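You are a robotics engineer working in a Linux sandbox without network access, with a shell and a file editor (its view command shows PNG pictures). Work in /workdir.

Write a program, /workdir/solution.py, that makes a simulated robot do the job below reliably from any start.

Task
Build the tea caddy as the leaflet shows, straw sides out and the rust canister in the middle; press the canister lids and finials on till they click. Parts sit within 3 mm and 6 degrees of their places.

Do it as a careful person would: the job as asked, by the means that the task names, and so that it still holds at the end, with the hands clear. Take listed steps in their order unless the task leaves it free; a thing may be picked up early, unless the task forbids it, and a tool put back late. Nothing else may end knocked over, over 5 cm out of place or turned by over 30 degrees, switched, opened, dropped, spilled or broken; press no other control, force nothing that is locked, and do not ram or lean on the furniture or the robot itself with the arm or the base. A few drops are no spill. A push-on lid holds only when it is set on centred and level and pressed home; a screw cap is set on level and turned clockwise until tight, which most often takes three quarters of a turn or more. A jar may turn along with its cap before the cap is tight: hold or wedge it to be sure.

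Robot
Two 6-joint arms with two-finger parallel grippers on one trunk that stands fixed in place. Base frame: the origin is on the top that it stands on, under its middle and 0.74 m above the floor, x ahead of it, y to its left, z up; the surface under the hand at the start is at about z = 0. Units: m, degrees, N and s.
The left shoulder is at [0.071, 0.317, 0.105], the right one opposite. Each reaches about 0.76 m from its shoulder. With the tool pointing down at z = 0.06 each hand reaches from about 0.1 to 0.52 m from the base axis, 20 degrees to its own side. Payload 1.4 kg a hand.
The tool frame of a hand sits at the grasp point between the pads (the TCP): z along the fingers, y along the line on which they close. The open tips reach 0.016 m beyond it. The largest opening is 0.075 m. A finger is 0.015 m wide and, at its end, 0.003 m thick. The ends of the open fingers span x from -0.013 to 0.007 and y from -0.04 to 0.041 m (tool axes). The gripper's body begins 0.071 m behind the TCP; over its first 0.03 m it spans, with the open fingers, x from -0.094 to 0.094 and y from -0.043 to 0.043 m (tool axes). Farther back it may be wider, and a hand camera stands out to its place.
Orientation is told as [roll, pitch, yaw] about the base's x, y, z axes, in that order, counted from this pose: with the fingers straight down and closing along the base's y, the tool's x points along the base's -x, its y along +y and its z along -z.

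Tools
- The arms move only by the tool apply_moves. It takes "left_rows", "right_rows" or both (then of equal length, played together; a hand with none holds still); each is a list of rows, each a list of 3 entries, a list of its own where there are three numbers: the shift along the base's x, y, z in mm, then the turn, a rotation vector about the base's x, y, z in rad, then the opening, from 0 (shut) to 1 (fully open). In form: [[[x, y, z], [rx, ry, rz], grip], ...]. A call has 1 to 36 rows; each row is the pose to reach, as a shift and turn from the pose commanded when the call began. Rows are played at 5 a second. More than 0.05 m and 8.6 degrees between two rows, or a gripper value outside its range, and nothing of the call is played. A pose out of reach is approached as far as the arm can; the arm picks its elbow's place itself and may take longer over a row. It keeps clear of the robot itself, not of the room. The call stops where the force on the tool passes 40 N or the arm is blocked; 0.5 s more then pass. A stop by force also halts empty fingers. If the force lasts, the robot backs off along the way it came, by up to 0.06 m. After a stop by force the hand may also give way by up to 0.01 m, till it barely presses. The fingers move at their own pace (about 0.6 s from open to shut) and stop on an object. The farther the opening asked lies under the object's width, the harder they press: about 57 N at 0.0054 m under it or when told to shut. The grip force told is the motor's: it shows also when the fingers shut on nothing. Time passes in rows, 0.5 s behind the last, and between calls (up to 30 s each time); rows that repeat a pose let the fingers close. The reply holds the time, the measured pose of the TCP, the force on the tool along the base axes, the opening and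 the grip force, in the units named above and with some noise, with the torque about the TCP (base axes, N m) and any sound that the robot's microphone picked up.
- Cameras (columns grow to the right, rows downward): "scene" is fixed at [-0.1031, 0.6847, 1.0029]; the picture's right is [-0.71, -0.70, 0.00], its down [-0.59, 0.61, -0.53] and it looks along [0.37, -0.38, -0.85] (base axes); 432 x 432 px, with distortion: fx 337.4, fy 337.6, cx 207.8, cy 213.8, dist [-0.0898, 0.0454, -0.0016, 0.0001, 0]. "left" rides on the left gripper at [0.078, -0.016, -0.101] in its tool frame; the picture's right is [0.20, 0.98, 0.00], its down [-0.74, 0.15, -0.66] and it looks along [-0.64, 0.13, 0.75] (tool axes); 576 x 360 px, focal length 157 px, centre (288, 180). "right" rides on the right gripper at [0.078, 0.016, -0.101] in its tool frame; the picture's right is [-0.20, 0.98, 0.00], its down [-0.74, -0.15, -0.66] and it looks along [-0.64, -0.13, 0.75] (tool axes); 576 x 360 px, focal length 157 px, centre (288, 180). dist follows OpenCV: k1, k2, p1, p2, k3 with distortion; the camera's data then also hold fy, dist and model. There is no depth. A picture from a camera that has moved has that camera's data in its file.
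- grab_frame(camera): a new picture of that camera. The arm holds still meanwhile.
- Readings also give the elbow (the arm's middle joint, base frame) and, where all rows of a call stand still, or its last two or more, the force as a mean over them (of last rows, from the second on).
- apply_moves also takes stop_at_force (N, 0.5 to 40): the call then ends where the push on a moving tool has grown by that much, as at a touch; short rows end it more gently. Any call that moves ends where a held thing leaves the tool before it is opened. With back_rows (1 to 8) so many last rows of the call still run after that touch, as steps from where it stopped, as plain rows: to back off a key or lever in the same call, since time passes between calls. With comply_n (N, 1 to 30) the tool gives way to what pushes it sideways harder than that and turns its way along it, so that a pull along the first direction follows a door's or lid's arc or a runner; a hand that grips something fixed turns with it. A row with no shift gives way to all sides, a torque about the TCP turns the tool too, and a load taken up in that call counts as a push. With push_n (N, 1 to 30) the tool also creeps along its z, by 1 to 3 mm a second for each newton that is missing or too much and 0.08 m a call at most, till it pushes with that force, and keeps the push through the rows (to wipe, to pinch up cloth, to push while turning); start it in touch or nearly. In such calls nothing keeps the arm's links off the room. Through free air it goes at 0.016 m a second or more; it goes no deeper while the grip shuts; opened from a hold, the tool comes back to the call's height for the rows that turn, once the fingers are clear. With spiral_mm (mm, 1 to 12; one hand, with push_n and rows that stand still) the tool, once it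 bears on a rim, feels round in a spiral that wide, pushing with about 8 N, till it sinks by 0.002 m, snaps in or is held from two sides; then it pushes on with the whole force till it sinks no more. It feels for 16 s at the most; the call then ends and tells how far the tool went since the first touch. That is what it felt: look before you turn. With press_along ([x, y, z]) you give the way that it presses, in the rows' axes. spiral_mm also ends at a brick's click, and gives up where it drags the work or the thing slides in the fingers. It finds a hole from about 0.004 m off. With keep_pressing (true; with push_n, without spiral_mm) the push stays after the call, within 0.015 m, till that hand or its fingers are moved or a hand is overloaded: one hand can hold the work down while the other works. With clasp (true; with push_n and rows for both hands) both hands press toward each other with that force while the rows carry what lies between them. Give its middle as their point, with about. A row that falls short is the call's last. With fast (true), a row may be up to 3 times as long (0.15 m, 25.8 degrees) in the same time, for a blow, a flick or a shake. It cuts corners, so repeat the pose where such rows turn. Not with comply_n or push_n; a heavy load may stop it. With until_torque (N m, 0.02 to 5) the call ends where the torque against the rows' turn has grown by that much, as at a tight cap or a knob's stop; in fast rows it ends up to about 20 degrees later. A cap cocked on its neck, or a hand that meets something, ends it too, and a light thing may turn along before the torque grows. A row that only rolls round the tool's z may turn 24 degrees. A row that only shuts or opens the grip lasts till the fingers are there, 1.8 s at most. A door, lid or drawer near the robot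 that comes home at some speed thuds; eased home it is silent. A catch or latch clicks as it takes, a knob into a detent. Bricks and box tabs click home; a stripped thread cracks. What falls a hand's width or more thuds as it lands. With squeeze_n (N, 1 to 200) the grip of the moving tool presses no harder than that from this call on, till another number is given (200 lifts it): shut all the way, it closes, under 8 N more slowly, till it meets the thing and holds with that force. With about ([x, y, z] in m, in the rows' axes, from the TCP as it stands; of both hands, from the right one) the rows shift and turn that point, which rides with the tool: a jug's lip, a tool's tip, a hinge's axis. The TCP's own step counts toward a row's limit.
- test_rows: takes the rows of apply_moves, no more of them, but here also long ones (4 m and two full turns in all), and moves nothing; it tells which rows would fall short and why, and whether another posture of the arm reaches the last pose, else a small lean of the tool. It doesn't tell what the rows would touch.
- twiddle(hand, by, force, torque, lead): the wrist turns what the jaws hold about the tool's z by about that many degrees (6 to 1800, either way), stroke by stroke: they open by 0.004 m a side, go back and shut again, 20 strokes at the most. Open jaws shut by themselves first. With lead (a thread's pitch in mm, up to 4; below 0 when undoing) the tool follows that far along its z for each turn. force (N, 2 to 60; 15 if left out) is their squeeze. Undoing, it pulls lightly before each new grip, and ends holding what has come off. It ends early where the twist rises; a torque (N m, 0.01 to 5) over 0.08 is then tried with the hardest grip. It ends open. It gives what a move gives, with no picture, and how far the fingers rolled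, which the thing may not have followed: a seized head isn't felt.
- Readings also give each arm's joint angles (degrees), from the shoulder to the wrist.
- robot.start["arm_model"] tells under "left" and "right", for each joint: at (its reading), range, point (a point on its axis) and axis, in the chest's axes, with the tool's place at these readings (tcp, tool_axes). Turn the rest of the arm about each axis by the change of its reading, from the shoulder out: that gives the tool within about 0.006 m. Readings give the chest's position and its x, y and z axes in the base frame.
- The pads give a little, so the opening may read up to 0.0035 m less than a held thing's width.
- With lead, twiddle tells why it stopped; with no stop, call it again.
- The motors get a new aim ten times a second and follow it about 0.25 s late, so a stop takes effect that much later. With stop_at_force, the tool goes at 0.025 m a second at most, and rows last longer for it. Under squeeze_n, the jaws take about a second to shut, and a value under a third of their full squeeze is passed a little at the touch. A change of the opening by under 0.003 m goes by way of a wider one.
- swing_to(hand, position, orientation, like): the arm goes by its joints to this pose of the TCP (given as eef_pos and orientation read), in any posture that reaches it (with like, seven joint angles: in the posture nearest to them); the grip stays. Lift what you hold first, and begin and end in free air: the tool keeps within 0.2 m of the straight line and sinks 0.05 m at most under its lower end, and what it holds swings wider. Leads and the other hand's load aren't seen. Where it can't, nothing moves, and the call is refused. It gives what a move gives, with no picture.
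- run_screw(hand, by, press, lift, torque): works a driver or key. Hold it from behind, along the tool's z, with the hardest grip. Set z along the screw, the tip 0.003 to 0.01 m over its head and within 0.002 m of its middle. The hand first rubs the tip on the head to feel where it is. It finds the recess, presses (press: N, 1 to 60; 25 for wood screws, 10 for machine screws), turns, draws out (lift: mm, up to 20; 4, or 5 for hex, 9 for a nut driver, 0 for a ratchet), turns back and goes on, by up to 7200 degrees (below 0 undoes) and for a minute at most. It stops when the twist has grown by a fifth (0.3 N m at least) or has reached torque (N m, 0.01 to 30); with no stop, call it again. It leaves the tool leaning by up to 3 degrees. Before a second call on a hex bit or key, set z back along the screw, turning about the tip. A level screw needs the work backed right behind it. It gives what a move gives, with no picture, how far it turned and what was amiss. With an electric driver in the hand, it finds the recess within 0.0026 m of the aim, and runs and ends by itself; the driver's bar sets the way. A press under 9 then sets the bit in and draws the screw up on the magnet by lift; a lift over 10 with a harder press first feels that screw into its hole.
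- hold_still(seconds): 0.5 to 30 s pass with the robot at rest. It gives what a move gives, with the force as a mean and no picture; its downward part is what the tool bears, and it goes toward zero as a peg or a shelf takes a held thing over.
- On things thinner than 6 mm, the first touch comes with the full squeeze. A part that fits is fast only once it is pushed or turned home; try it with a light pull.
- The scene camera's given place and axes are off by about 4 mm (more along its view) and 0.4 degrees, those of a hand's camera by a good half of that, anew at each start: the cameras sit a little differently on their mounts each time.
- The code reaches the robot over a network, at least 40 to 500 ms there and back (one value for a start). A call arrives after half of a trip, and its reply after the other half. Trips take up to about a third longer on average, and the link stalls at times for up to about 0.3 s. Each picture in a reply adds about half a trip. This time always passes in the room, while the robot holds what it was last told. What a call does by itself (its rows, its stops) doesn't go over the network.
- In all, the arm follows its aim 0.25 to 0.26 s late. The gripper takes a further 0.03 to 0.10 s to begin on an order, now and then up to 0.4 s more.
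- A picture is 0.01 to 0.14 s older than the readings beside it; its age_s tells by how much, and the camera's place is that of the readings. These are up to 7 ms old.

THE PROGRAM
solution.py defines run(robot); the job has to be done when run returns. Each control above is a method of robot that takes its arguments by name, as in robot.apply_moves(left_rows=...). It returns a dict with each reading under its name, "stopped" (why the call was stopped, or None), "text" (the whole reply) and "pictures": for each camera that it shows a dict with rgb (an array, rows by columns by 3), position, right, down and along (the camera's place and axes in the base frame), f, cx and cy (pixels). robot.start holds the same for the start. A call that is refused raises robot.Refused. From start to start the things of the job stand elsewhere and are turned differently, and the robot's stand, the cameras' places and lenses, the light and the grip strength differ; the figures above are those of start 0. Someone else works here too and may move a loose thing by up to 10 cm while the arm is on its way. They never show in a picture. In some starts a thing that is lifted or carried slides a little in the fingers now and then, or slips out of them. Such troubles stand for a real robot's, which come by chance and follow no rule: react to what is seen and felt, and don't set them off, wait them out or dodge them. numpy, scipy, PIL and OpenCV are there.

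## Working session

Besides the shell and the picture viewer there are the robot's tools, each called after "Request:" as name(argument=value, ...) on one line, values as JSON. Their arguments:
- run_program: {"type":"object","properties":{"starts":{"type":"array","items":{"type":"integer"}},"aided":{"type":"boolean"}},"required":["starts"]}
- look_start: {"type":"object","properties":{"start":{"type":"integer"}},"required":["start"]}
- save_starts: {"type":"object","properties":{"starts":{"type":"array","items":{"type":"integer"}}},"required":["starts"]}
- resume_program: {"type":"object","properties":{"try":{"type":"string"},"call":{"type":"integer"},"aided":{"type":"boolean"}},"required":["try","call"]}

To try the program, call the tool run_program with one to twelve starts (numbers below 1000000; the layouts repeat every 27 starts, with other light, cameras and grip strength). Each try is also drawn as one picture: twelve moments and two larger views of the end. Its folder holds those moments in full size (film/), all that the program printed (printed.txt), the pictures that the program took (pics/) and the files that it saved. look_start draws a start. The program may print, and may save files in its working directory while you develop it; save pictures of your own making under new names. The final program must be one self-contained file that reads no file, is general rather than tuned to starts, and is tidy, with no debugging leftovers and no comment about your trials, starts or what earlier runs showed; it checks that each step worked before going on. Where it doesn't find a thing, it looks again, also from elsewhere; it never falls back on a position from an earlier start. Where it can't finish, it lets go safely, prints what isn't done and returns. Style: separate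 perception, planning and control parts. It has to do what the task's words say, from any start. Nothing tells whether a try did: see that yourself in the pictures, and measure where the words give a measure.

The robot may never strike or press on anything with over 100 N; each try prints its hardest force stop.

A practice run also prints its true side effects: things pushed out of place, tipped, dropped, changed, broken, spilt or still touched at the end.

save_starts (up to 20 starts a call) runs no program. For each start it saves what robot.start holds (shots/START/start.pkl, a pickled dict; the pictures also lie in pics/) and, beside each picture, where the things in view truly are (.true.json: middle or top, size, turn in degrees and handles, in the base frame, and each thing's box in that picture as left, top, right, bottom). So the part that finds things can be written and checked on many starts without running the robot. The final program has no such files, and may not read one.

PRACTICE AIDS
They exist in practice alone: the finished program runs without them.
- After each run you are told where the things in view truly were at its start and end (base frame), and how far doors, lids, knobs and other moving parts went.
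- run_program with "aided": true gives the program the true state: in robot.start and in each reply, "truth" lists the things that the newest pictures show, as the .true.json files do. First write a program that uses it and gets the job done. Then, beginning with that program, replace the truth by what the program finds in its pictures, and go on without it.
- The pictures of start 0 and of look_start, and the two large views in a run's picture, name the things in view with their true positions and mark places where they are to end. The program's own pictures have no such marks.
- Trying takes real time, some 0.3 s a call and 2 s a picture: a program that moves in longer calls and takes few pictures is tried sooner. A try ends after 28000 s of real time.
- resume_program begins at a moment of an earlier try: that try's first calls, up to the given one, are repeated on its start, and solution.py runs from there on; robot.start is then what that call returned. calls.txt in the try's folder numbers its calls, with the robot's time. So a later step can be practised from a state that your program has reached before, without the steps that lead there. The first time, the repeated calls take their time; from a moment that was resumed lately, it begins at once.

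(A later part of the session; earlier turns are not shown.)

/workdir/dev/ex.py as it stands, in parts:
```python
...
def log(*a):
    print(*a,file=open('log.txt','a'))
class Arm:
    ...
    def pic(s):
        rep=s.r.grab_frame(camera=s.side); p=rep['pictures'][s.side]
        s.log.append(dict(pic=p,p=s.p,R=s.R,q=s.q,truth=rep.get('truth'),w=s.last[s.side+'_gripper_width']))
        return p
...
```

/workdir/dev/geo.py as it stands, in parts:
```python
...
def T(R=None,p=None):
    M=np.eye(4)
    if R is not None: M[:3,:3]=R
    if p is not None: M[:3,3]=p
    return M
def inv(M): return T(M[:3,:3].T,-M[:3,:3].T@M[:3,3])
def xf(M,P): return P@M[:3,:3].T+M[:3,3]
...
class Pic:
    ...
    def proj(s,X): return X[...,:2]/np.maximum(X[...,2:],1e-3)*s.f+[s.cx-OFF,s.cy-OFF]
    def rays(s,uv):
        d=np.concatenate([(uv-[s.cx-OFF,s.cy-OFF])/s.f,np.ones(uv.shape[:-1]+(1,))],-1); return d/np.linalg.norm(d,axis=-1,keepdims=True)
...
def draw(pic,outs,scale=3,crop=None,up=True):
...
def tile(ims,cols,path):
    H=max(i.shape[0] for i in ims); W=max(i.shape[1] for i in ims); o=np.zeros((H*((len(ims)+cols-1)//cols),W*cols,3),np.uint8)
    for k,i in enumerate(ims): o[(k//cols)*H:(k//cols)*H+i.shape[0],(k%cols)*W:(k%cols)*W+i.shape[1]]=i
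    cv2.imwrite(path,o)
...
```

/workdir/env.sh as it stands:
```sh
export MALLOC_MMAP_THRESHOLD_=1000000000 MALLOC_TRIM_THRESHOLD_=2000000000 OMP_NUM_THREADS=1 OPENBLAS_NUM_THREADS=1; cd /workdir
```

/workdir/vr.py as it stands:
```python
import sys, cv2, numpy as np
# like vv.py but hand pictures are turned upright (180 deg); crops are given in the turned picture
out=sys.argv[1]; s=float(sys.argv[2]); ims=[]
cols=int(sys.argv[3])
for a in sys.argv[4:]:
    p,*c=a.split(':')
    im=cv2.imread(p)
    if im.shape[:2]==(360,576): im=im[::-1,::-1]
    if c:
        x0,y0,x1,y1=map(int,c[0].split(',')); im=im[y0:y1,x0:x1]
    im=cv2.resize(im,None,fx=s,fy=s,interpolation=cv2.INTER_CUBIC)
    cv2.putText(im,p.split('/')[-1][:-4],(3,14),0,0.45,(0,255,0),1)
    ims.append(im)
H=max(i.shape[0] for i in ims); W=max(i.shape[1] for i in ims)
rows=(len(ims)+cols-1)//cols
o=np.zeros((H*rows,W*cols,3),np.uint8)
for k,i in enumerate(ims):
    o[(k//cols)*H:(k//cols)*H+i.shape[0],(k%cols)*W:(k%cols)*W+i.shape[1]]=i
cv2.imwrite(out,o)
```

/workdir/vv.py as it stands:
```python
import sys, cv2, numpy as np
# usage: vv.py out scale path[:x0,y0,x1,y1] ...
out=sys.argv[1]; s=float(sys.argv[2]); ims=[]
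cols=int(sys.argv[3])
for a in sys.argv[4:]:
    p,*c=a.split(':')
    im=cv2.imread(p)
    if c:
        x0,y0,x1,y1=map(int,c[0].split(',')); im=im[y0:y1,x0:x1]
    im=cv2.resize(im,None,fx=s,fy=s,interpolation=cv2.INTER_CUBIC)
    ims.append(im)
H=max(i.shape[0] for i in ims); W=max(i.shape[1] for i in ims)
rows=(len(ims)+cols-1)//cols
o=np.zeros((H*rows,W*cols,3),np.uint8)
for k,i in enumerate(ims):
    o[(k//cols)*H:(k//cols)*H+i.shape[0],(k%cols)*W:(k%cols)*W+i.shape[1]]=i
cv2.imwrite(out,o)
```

```bash
. /workdir/env.sh; D=$(ls -d runs/*13 | tail -1); echo $D; grep -v ^cmd $D/log.txt | cut -c1-200; python3 - <<E
import pickle,sys; sys.path.insert(0,'dev')
from geo import *
d=pickle.load(open('$D/log.pkl','rb')); print([e['tag'] for e in d['L']+d['R']])
f=lambda e,c,s: cv2.resize(np.clip((e['pic']['rgb'][::-1,::-1,::-1]/255.)**.6*255,0,255).astype(np.uint8)[c[1]:c[3],c[0]:c[2]],None,fx=s,fy=s,interpolation=cv2.INTER_CUBIC)
tile([f(e,(160,40,440,220),1.6) for e in d['L']+d['R'] if e['tag']=='finger']+[f(e,(170,130,450,360),1.6) for e in d['L'] if e['tag']=='other'],4,'v/a.png')
E
```

```text
runs/007_start13
no view post
no view post
no view post
no view post
no view post
no view can
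no view can
no view can
no view can
no view can
no view lid
no view lid
no view lid
no view lid
no view lid
['plinth', 'plinth', 'plinth', 'plinth', 'plinth', 'plinth', 'plinth', 'plinth', 'panel', 'panel', 'panel', 'panel', 'panel', 'collar', 'collar', 'collar', 'collar', 'collar', 'sun', 'sun', 'sun', 'sun', 'sun', 'sun', 'finger', 'finger', 'finger', 'finger', 'other', 'other', 'other', 'other', 'lid', 'finger', 'finger', 'finger', 'finger']
```

View /workdir/v/a.png

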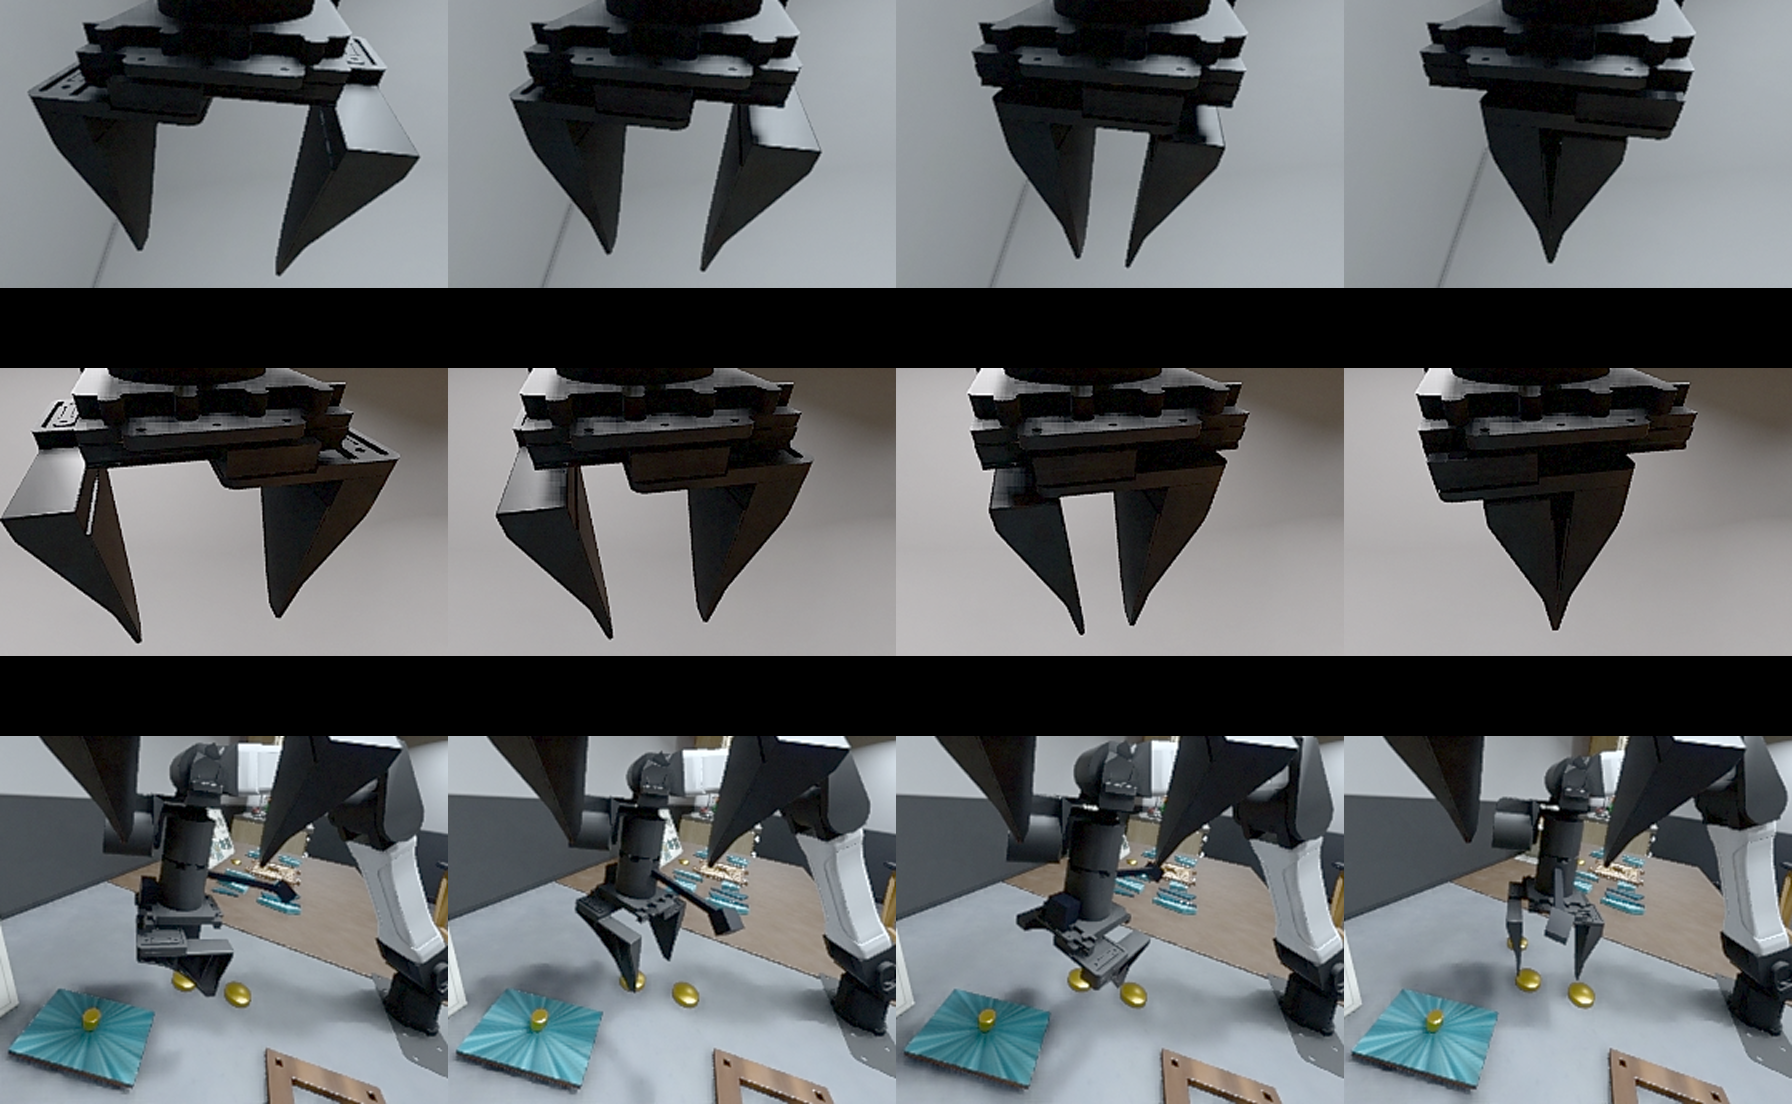

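```bash
. /workdir/env.sh; cat > dev/t6.py <<'E'
import pickle,sys; sys.path.insert(0,'dev')
from geo import *
np.set_printoptions(linewidth=200,suppress=True,precision=1)
d=pickle.load(open('runs/007_start13/log.pkl','rb'))
F=[e for e in d['L'] if e['tag']=='finger']; pic=Pic(F[0]['pic']); Mt=inv(T(F[0]['R'],F[0]['p']))@pic.M
print([e['w'] for e in F], Mt*1000)
Mt[:3,3]+=[.001,.0018,-.0015]
def tri(sg,obs):
    A=np.zeros((3,3));b=np.zeros(3)
    for k,(u,v) in obs.items():
        uv=np.array([575-((u-448*k+.5)/1.6-.5+160),359-((v+.5)/1.6-.5+40)]); r=Mt[:3,:3]@pic.rays(uv); o=Mt[:3,3]-[0,sg*F[k]['w']/2,0]
        Q=np.eye(3)-np.outer(r,r);A+=Q;b+=Q@o
    return np.linalg.solve(A,b)*1000
print('tipL',tri(1,{0:(141,250),1:(609,253),2:(1078,258),3:(1549,262)}))
print('tipR',tri(-1,{0:(278,274),1:(703,270),2:(1128,266),3:(1552,262)}))
print('A',tri(-1,{0:(419,155),1:(821,152),2:(1225,146)}))
print('Lcorner',tri(1,{0:(29,93),1:(510,96),2:(993,96),3:(1480,100)}))
print('Lbar',tri(1,{0:(203,124),1:(690,128),2:(1180,133),3:(1672,137)}))
print('Lknee',tri(1,{0:(48,140),1:(528,146),2:(1008,151),3:(1489,156)}))
print('Lk2',tri(1,{0:(118,215),1:(588,219),2:(1060,223),3:(1533,227)}))
print('Rk2',tri(-1,{0:(308,242),1:(728,238),2:(1149,233),3:(1568,228)}))
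ims=[]
for e in [e for e in d['L'] if e['tag']=='other']:
    p=Pic(e['pic']); A=inv(p.M)@T(e['oR'],e['op']); im=draw(p,[],6,up=False)
    def ln(a,b,c): cv2.line(im,*[tuple(((p.proj(xf(A,np.array(v)))+.5)*6).astype(int)) for v in(a,b)],c,1)
    for z in(-.071,-.101):
        c=[[.043,.094,z],[-.043,.094,z],[-.043,-.094,z],[.043,-.094,z]]
        for i in range(4): ln(c[i],c[i-1],(0,255,0))
        c=[[.094,.043,z],[-.094,.043,z],[-.094,-.043,z],[.094,-.043,z]]
        for i in range(4): ln(c[i],c[i-1],(0,0,255))
    for s in(-1,1): ln([0,s*.0375,.016],[0,s*.0375,-.071],(255,255,0))
    ims.append(np.ascontiguousarray(im[60*6:190*6,210*6:350*6][::-1,::-1]))
tile(ims,2,'v/a.png')
E
python3 dev/t6.py
```

```text
[0.075, 0.0501, 0.0251, 0.0001] [[ 201.8 -738.7 -643.2   78. ]
 [ 979.4  153.   131.6  -16. ]
 [   1.2 -656.5  754.3 -100.1]
 [   0.     0.     0.  1000. ]]
tipL [ 5.1  0.6 16.9]
tipR [ 5.8 -1.6 15.6]
A [  5.  -25.1 -59.5]
Lcorner [  5.5  22.5 -67.7]
Lbar [  5.6 -36.1 -62.7]
Lknee [  9.4  20.8 -51.6]
Lk2 [ 2.3  9.2 -7.5]
Rk2 [  4.3  -8.5 -12.6]
```

View /workdir/v/a.png

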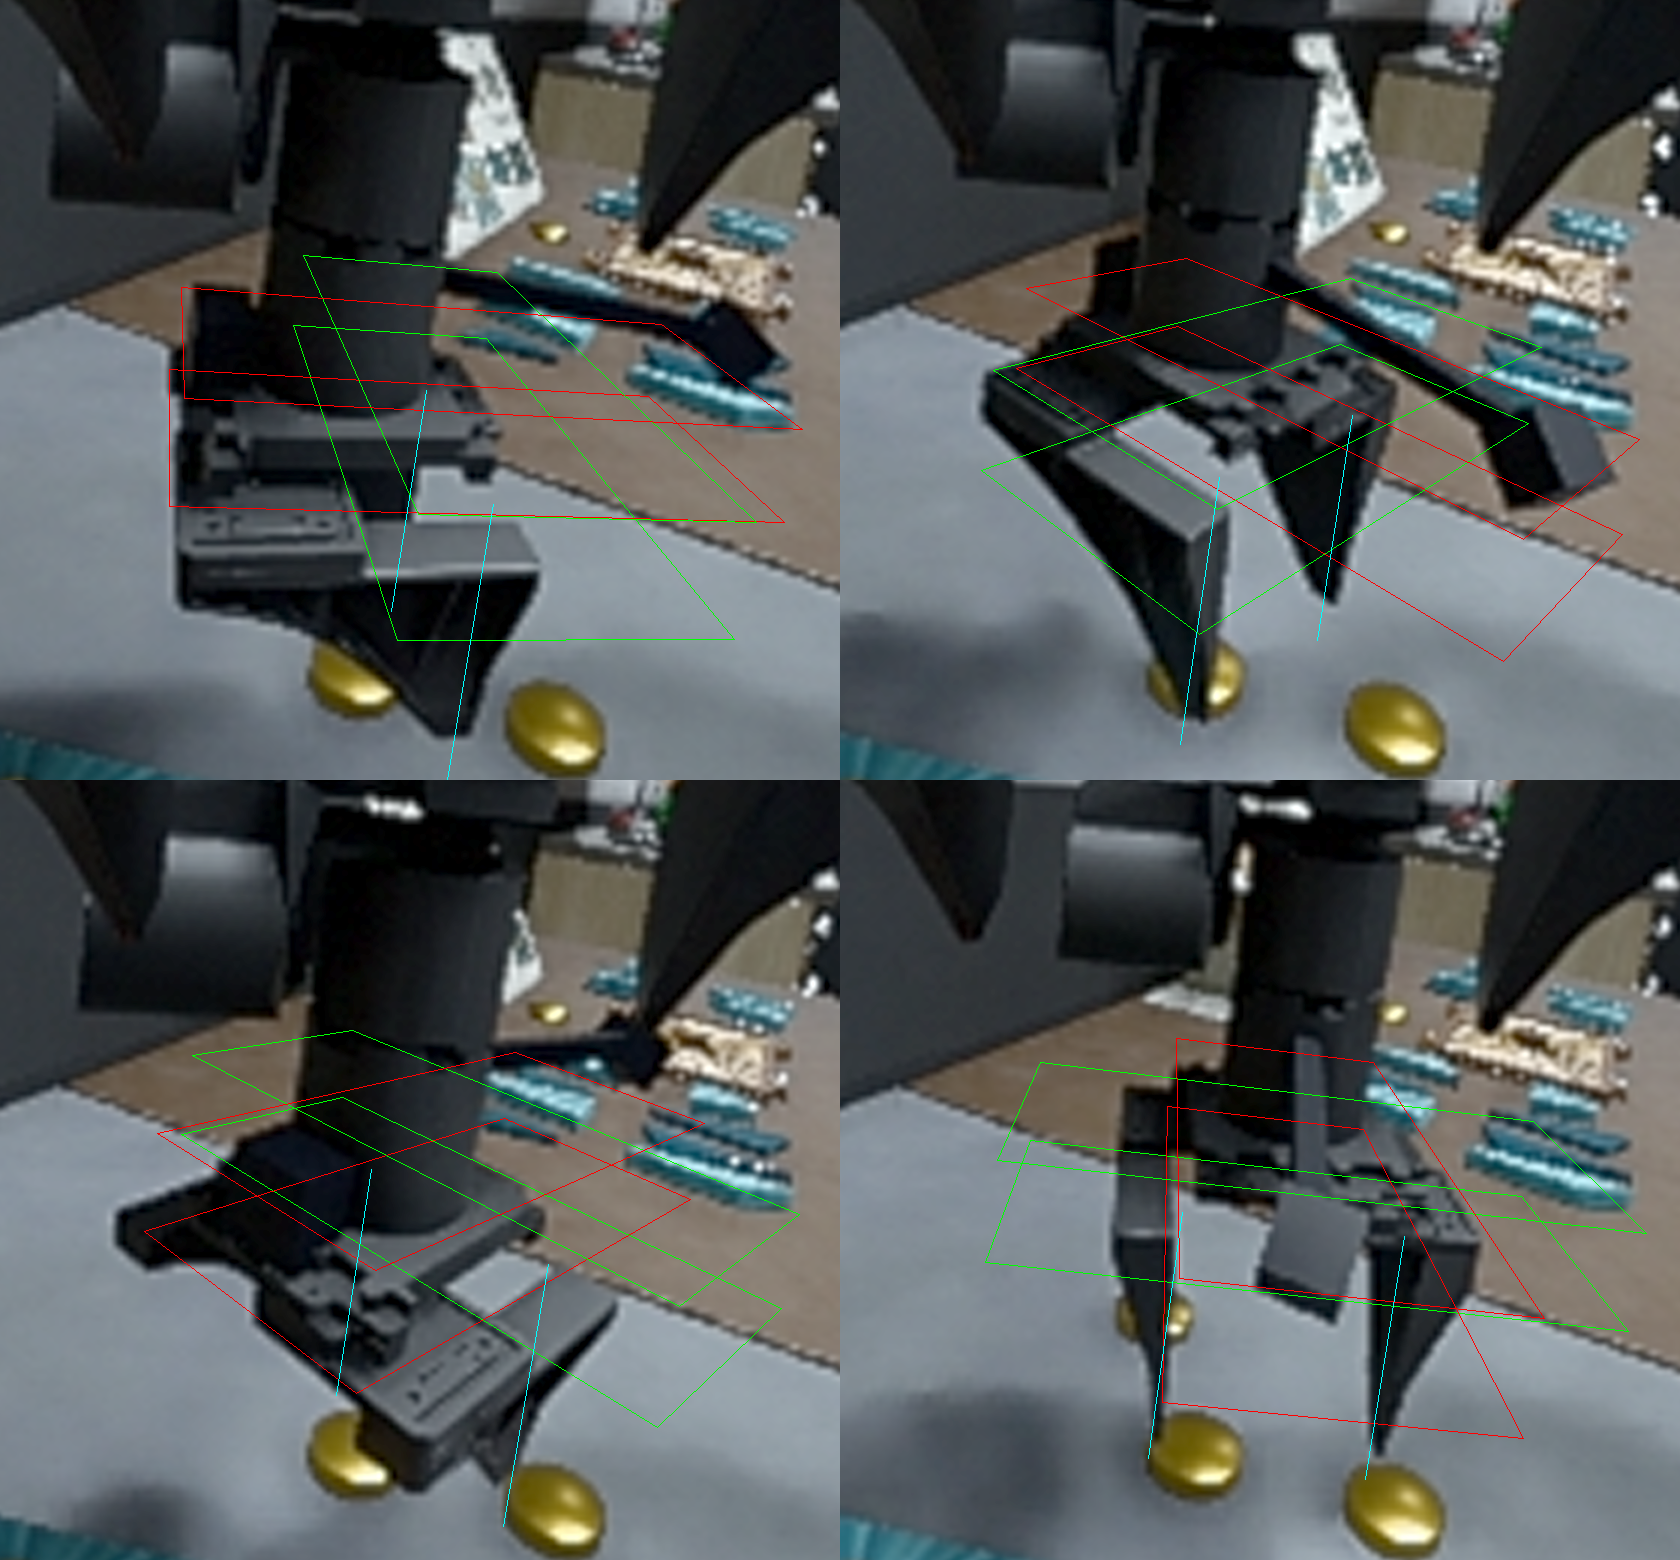

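```bash
. /workdir/env.sh
mkdir -p src; cat > src/a_base.py <<'E'
"""Builds the tea caddy with two soft arms, guided by the cameras on their hands.

The file has six parts: geometry, shapes of the things, kinematics, perception,
planning, control, and at the end the job itself. Lengths are metres and angles
radians, except in the tables of shapes, which are in millimetres.
"""
import itertools

import cv2
import numpy as np
from scipy.spatial.transform import Rotation

MM = 0.001
DEG = np.pi / 180


# =============================================================================
# Geometry
# =============================================================================

def skew(v):
    return np.array([[0, -v[2], v[1]], [v[2], 0, -v[0]], [-v[1], v[0], 0]])


def turn(vector):
    """The rotation matrix of a rotation vector."""
    angle = np.linalg.norm(vector)
    k = skew(np.divide(vector, max(angle, 1e-12)))
    return np.eye(3) + np.sin(angle) * k + (1 - np.cos(angle)) * k @ k


def turn_of(matrix):
    return Rotation.from_matrix(matrix).as_rotvec()


def frame(rotation=np.eye(3), place=(0, 0, 0)):
    pose = np.eye(4)
    pose[:3, :3], pose[:3, 3] = rotation, place
    return pose


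def upright(x=0.0, y=0.0, z=0.0, yaw=0.0):
    return frame(turn([0, 0, yaw]), (x, y, z))


def inverse(pose):
    return frame(pose[:3, :3].T, -pose[:3, :3].T @ pose[:3, 3])


def apply(pose, points):
    return np.asarray(points) @ pose[:3, :3].T + pose[:3, 3]


def nudged(pose, step):
    """The pose shifted by step[:3] and turned by step[3:] about its own origin."""
    return frame(turn(step[3:]) @ pose[:3, :3], pose[:3, 3] + step[:3])


def gap(start, goal):
    """The step that nudges one pose onto another."""
    return np.r_[goal[:3, 3] - start[:3, 3], turn_of(goal[:3, :3] @ start[:3, :3].T)]


def raised(poses, height):
    poses = poses.copy()
    poses[..., 2, 3] += height
    return poses


def pivot(point):
    """Maps a step about this point to the same motion told about the origin."""
    matrix = np.eye(6)
    matrix[:3, 3:] = skew(point)
    return matrix


def in_axes(pose):
    """Maps a step in the pose's own axes to the same motion told about the origin."""
    return pivot(pose[:3, 3]) @ np.kron(np.eye(2), pose[:3, :3])


def yaw_of(pose):
    return np.arctan2(pose[1, 0], pose[0, 0])


def wrap(angle, period=2 * np.pi):
    return (angle + period / 2) % period - period / 2


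def unit(vectors):
    return vectors / np.maximum(np.linalg.norm(vectors, axis=-1, keepdims=True), 1e-12)


def size(vector):
    return float(np.linalg.norm(vector))


FINGERS_DOWN = np.diag([-1.0, 1.0, -1.0])


class Solid:
    """A convex solid, the meet of the half-spaces normals . x <= offsets."""
    bore = 0.0

    def distance(self, points):
        return (points @ self.normals.T - self.offsets).max(-1)

    def hit(self, eye, rays):
        """Which rays hit the solid, how far off, and the surface's normal there."""
        slope = rays @ self.normals.T
        crossing = (self.offsets - self.normals @ eye) / np.where(abs(slope) < 1e-9, 1e-9, slope)
        entries = np.where(slope <= -1e-9, crossing, -9.0)
        near, normal = entries.max(1), self.normals[entries.argmax(1)]
        far = np.where(slope > -1e-9, crossing, 9.0).min(1)
        if self.bore:
            start, flat = (eye - self.centre)[:2], rays[:, :2]
            a, b = (flat * flat).sum(1) + 1e-12, flat @ start
            root = np.sqrt(np.maximum(b * b - a * (start @ start - self.bore ** 2), 0))
            wall = (root - b) / a
            hollow = ((-root - b) / a < near) & (near < wall)
            near = np.where(hollow, wall, near)
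            inward = np.c_[-(start + flat * wall[:, None]) / self.bore, np.zeros(len(rays))]
            normal = np.where(hollow[:, None], inward, normal)
        return (near < far) & (near > 0), near, normal


def along(a, b, step):
    """Evenly spread points on a straight edge, and its direction at each."""
    count = max(1, round(size(b - a) / step))
    return a + np.outer((np.arange(count) + 0.5) / count, b - a), np.tile(unit(b - a), (count, 1))


class Block(Solid):
    """A box, or a wedge between two level rectangles (x0, x1, y0, y1), in mm."""
    EDGES = [(i, (i + 1) % 4, 4, i) for i in range(4)] + [(i + 4, (i + 1) % 4 + 4, 5, i) for i in range(4)] \
        + [(i, i + 4, (i - 1) % 4, i) for i in range(4)]

    def __init__(self, stuff, z0, z1, low, high=None, traced=True):
        self.stuff, self.traced = stuff, traced
        c = np.array([(r[i], r[j], z) for r, z in ((low, z0), (high or low, z1))
                      for i, j in ((0, 2), (1, 2), (1, 3), (0, 3))]) * MM
        sides = [unit(np.cross(c[(i + 1) % 4] - c[i], c[i + 4] - c[i])) for i in range(4)]
        self.corners, self.normals = c, np.array(sides + [(0, 0, -1), (0, 0, 1)])
        self.offsets = (self.normals * c[[0, 1, 2, 3, 0, 4]]).sum(1)
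        self.centre = c.mean(0)
        self.radius = np.linalg.norm(c - self.centre, axis=1).max()

    def edges(self, eye, step):
        facing = self.normals @ eye > self.offsets
        return [along(self.corners[a], self.corners[b], step)
                for a, b, f, g in self.EDGES if facing[f] or facing[g]]


class Round(Solid):
    """An upright cylinder, tube or cut cone, in mm."""

    def __init__(self, stuff, z0, z1, r0, r1=None, at=(0, 0), bore=0.0, traced=True):
        self.stuff, self.traced, self.bore = stuff, traced, bore * MM
        self.z, self.r = np.array([z0, z1]) * MM, np.array([r0, r1 or r0]) * MM
        self.foot = np.r_[at, 0] * MM
        self.taper = (self.r[0] - self.r[1]) / (self.z[1] - self.z[0])
        angles = np.arange(24) * np.pi / 12
        sides = unit(np.c_[np.cos(angles), np.sin(angles), np.full(24, self.taper)])
        reach = (self.r[0] + self.taper * self.z[0]) / np.hypot(1, self.taper)
        self.normals = np.vstack([sides, (0, 0, -1), (0, 0, 1)])
        self.offsets = np.r_[reach + sides @ self.foot, -self.z[0], self.z[1]]
        self.centre = self.foot + (0, 0, self.z.mean())
        self.radius = 1.02 * np.hypot(self.r.max(), (self.z[1] - self.z[0]) / 2)

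    def edges(self, eye, step):
        found = []
        for z, r in list(zip(self.z, self.r)) + [(z, self.bore) for z in self.z if self.bore]:
            count = max(6, int(2 * np.pi * r / step))
            a = (np.arange(count) + 0.5) * 2 * np.pi / count
            found.append((self.foot + np.c_[r * np.cos(a), r * np.sin(a), np.full(count, z)],
                          np.c_[-np.sin(a), np.cos(a), np.zeros(count)]))
        eye = eye - self.foot
        graze = (self.r[0] - self.taper * (eye[2] - self.z[0])) / max(size(eye[:2]), 1e-9)
        for side in (-1, 1) if abs(graze) < 1 else ():
            a = np.arctan2(eye[1], eye[0]) + side * np.arccos(graze)
            ends = self.foot + np.c_[self.r * np.cos(a), self.r * np.sin(a), self.z]
            found.append(along(ends[0], ends[1], step))
        return found


class Shape:
    """Solids that move as one: those that are seen, and plainer ones to keep clear of."""

    def __init__(self, solids, hull=None):
        self.solids, self.hull = solids, hull or solids
        centres = np.array([s.centre for s in solids])
        self.centre = (centres.min(0) + centres.max(0)) / 2
        self.radius = max(size(s.centre - self.centre) + s.radius for s in solids + self.hull)


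def cast(eye, rays, placed):
    """Traces rays through (pose, shape) pairs: depth, stuff, normal and index of what each hits."""
    count = len(rays)
    depth, stuff = np.full(count, 9.0), np.zeros(count, int)
    normal, owner = np.zeros((count, 3)), np.full(count, -1)
    for index, (pose, shape) in enumerate(placed):
        start = (eye - pose[:3, 3]) @ pose[:3, :3]
        local = rays @ pose[:3, :3]
        to = shape.centre - start
        if not (to @ to - (local @ to) ** 2 < shape.radius ** 2).any():
            continue
        for solid in shape.solids:
            to = solid.centre - start
            close = np.flatnonzero(to @ to - (local @ to) ** 2 < solid.radius ** 2)
            if len(close):
                hits, near, facing = solid.hit(start, local[close])
                hits &= near < depth[close]
                close = close[hits]
                depth[close], stuff[close], owner[close] = near[hits], solid.stuff, index
                normal[close] = facing[hits] @ pose[:3, :3].T
    return depth, stuff, normal, owner
E
cat > src/c_kin.py <<'E'


# =============================================================================
# Kinematics
# =============================================================================

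JOINTS = [0, 1, 3, 4, 5, 6]


class Chain:
    """One arm's joints, from the robot's own model. All methods take stacks of poses or joint angles."""

    def __init__(self, start, side):
        model, chest = start["arm_model"][side], np.array(start["chest position"])
        self.rest = np.radians(model["at"])[JOINTS]
        self.low, self.high = np.radians(model["range"])[JOINTS].T
        self.points = np.array(model["point"])[JOINTS] + chest
        self.axes = unit(np.array(model["axis"])[JOINTS])
        self.tool = frame(Rotation.from_matrix(np.transpose(model["tool_axes"])).as_matrix(), model["tcp"] + chest)
        p, a = self.points, self.axes
        self.foot = p[0, :2]
        self.wrist = apply(inverse(self.tool), p[5] + a[5] * ((p[4] - p[5]) @ a[5]))
        self.links = [size(p[2] - p[1]), size(p[3] - p[2]), size(apply(self.tool, self.wrist) - p[3])]
        self.shoulder = size(p[1, :2] - self.foot), p[1, 2]
        self.zero = self._bends(self.tool[None])[0][0]
        probes = self.forward(self.rest + 0.02 * np.eye(6))[0]
        self.sense = np.sign(np.diag(wrap(self._bends(probes)[0] - self.zero)))

    def forward(self, angles):
        """The tool's poses, and the points and axes of the joints."""
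        angles = np.atleast_2d(angles)
        pose = np.tile(np.eye(4), (len(angles), 1, 1))
        points, axes = [], []
        for point, axis, angle in zip(self.points, self.axes, (angles - self.rest).T):
            points.append(pose[:, :3, :3] @ point + pose[:, :3, 3])
            axes.append(pose[:, :3, :3] @ axis)
            k = np.zeros((4, 4))
            k[:3, :3], k[:3, 3] = skew(axis), np.cross(point, axis)
            pose = pose @ (np.eye(4) + np.sin(angle)[:, None, None] * k + (1 - np.cos(angle))[:, None, None] * (k @ k))
        return pose @ self.tool, np.stack(points, 1), np.stack(axes, 1)

    def _bends(self, poses):
        """The joints' geometric angles, and how far the arm is from fully stretched."""
        x, z = poses[:, :3, 0], poses[:, :3, 2]
        wrist = poses[:, :3, :3] @ self.wrist + poses[:, :3, 3]
        offset = wrist[:, :2] - self.foot
        swing = np.arctan2(offset[:, 1], offset[:, 0])
        out = np.c_[np.cos(swing), np.sin(swing), np.zeros(len(poses))]
        across = np.cross((0, 0, 1), out)
        pitch = np.arctan2((z * out).sum(1), -z[:, 2])
        sway = np.arcsin(np.clip((z * across).sum(1), -1, 1))
        hinge = unit(np.cross(across, z))
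        roll = np.arctan2((np.cross(hinge, x) * z).sum(1), (hinge * x).sum(1))
        upper, fore, last = self.links
        r = np.linalg.norm(offset, axis=1) - last * np.sin(pitch) - self.shoulder[0]
        h = wrist[:, 2] + last * np.cos(pitch) - self.shoulder[1]
        cosine = (r * r + h * h - upper ** 2 - fore ** 2) / (2 * upper * fore)
        elbow = np.arccos(np.clip(cosine, -1, 1))
        lift = np.arctan2(h, r) + np.arctan2(fore * np.sin(elbow), upper + fore * np.cos(elbow))
        return np.c_[swing, lift, elbow, pitch - lift + elbow, sway, roll], np.where(cosine < 1, elbow - 0.3, -cosine)

    def solve(self, poses):
        """The joint angles for these poses, and their least distance from a joint's end."""
        bends, stretch = self._bends(np.reshape(poses, (-1, 4, 4)))
        middle = (self.low + self.high) / 2
        angles = middle + wrap(self.rest + self.sense * (bends - self.zero) - middle)
        return angles, np.minimum(self.slack(angles), stretch)

    def slack(self, angles):
        return np.minimum(angles - self.low, self.high - angles).min(-1)
E
python3 - <<'E'
import pickle,time
exec(open('src/a_base.py').read()+open('src/c_kin.py').read())
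for st in (0,8,18):
  d=pickle.load(open(f'shots/{st}/start.pkl','rb'))
  for s in('left','right'):
    K=Chain(d,s); q=np.radians(np.random.uniform([-60,-10,20,20,50,-118],[60,70,110,85,130,118],(1000,6)))
    P=K.forward(q)[0]; q2,m=K.solve(P); P2=K.forward(q2)[0]
    print(s,np.percentile(np.degrees(abs(q-q2)).max(1),[50,95]),np.percentile(abs(P-P2)[:,:3,3].max(1),[50,99]),K.links,K.wrist.round(4),K.sense)
E
```

```text
left [0.0066946  0.04825014] [2.77965636e-05 6.55899924e-05] [0.2640284833119336, 0.2522228776300833, 0.07399733008902709] [-4.410e-02 -1.000e-04 -1.663e-01] [-1. -1.  1. -1.  1. -1.]
right [0.00523983 0.03929806] [1.9104532e-05 4.5891655e-05] [0.2640806505596349, 0.25218909571985865, 0.07396365794687637] [-0.044  -0.     -0.1663] [ 1. -1.  1. -1. -1.  1.]
left [0.00317355 0.01077285] [1.08085770e-05 2.37944044e-05] [0.26406158372622096, 0.25225649644756426, 0.07397466880386971] [-0.0439  0.     -0.1663] [-1. -1.  1. -1.  1. -1.]
right [0.00660142 0.04040345] [1.97254526e-05 4.37250728e-05] [0.2640357740913152, 0.2522108839840185, 0.07399948352270713] [-4.390e-02  1.000e-04 -1.663e-01] [ 1. -1.  1. -1. -1.  1.]
left [0.01509586 0.1285349 ] [4.92565654e-05 1.16202616e-04] [0.2640283696878046, 0.2522566351951917, 0.07394867264457303] [-0.044   0.     -0.1663] [-1. -1.  1. -1.  1. -1.]
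right [0.00420252 0.0132111 ] [1.20711093e-05 2.32372553e-05] [0.2639905490732576, 0.2521728375539285, 0.07397480914646906] [-0.044  -0.     -0.1663] [ 1. -1.  1. -1. -1.  1.]
```

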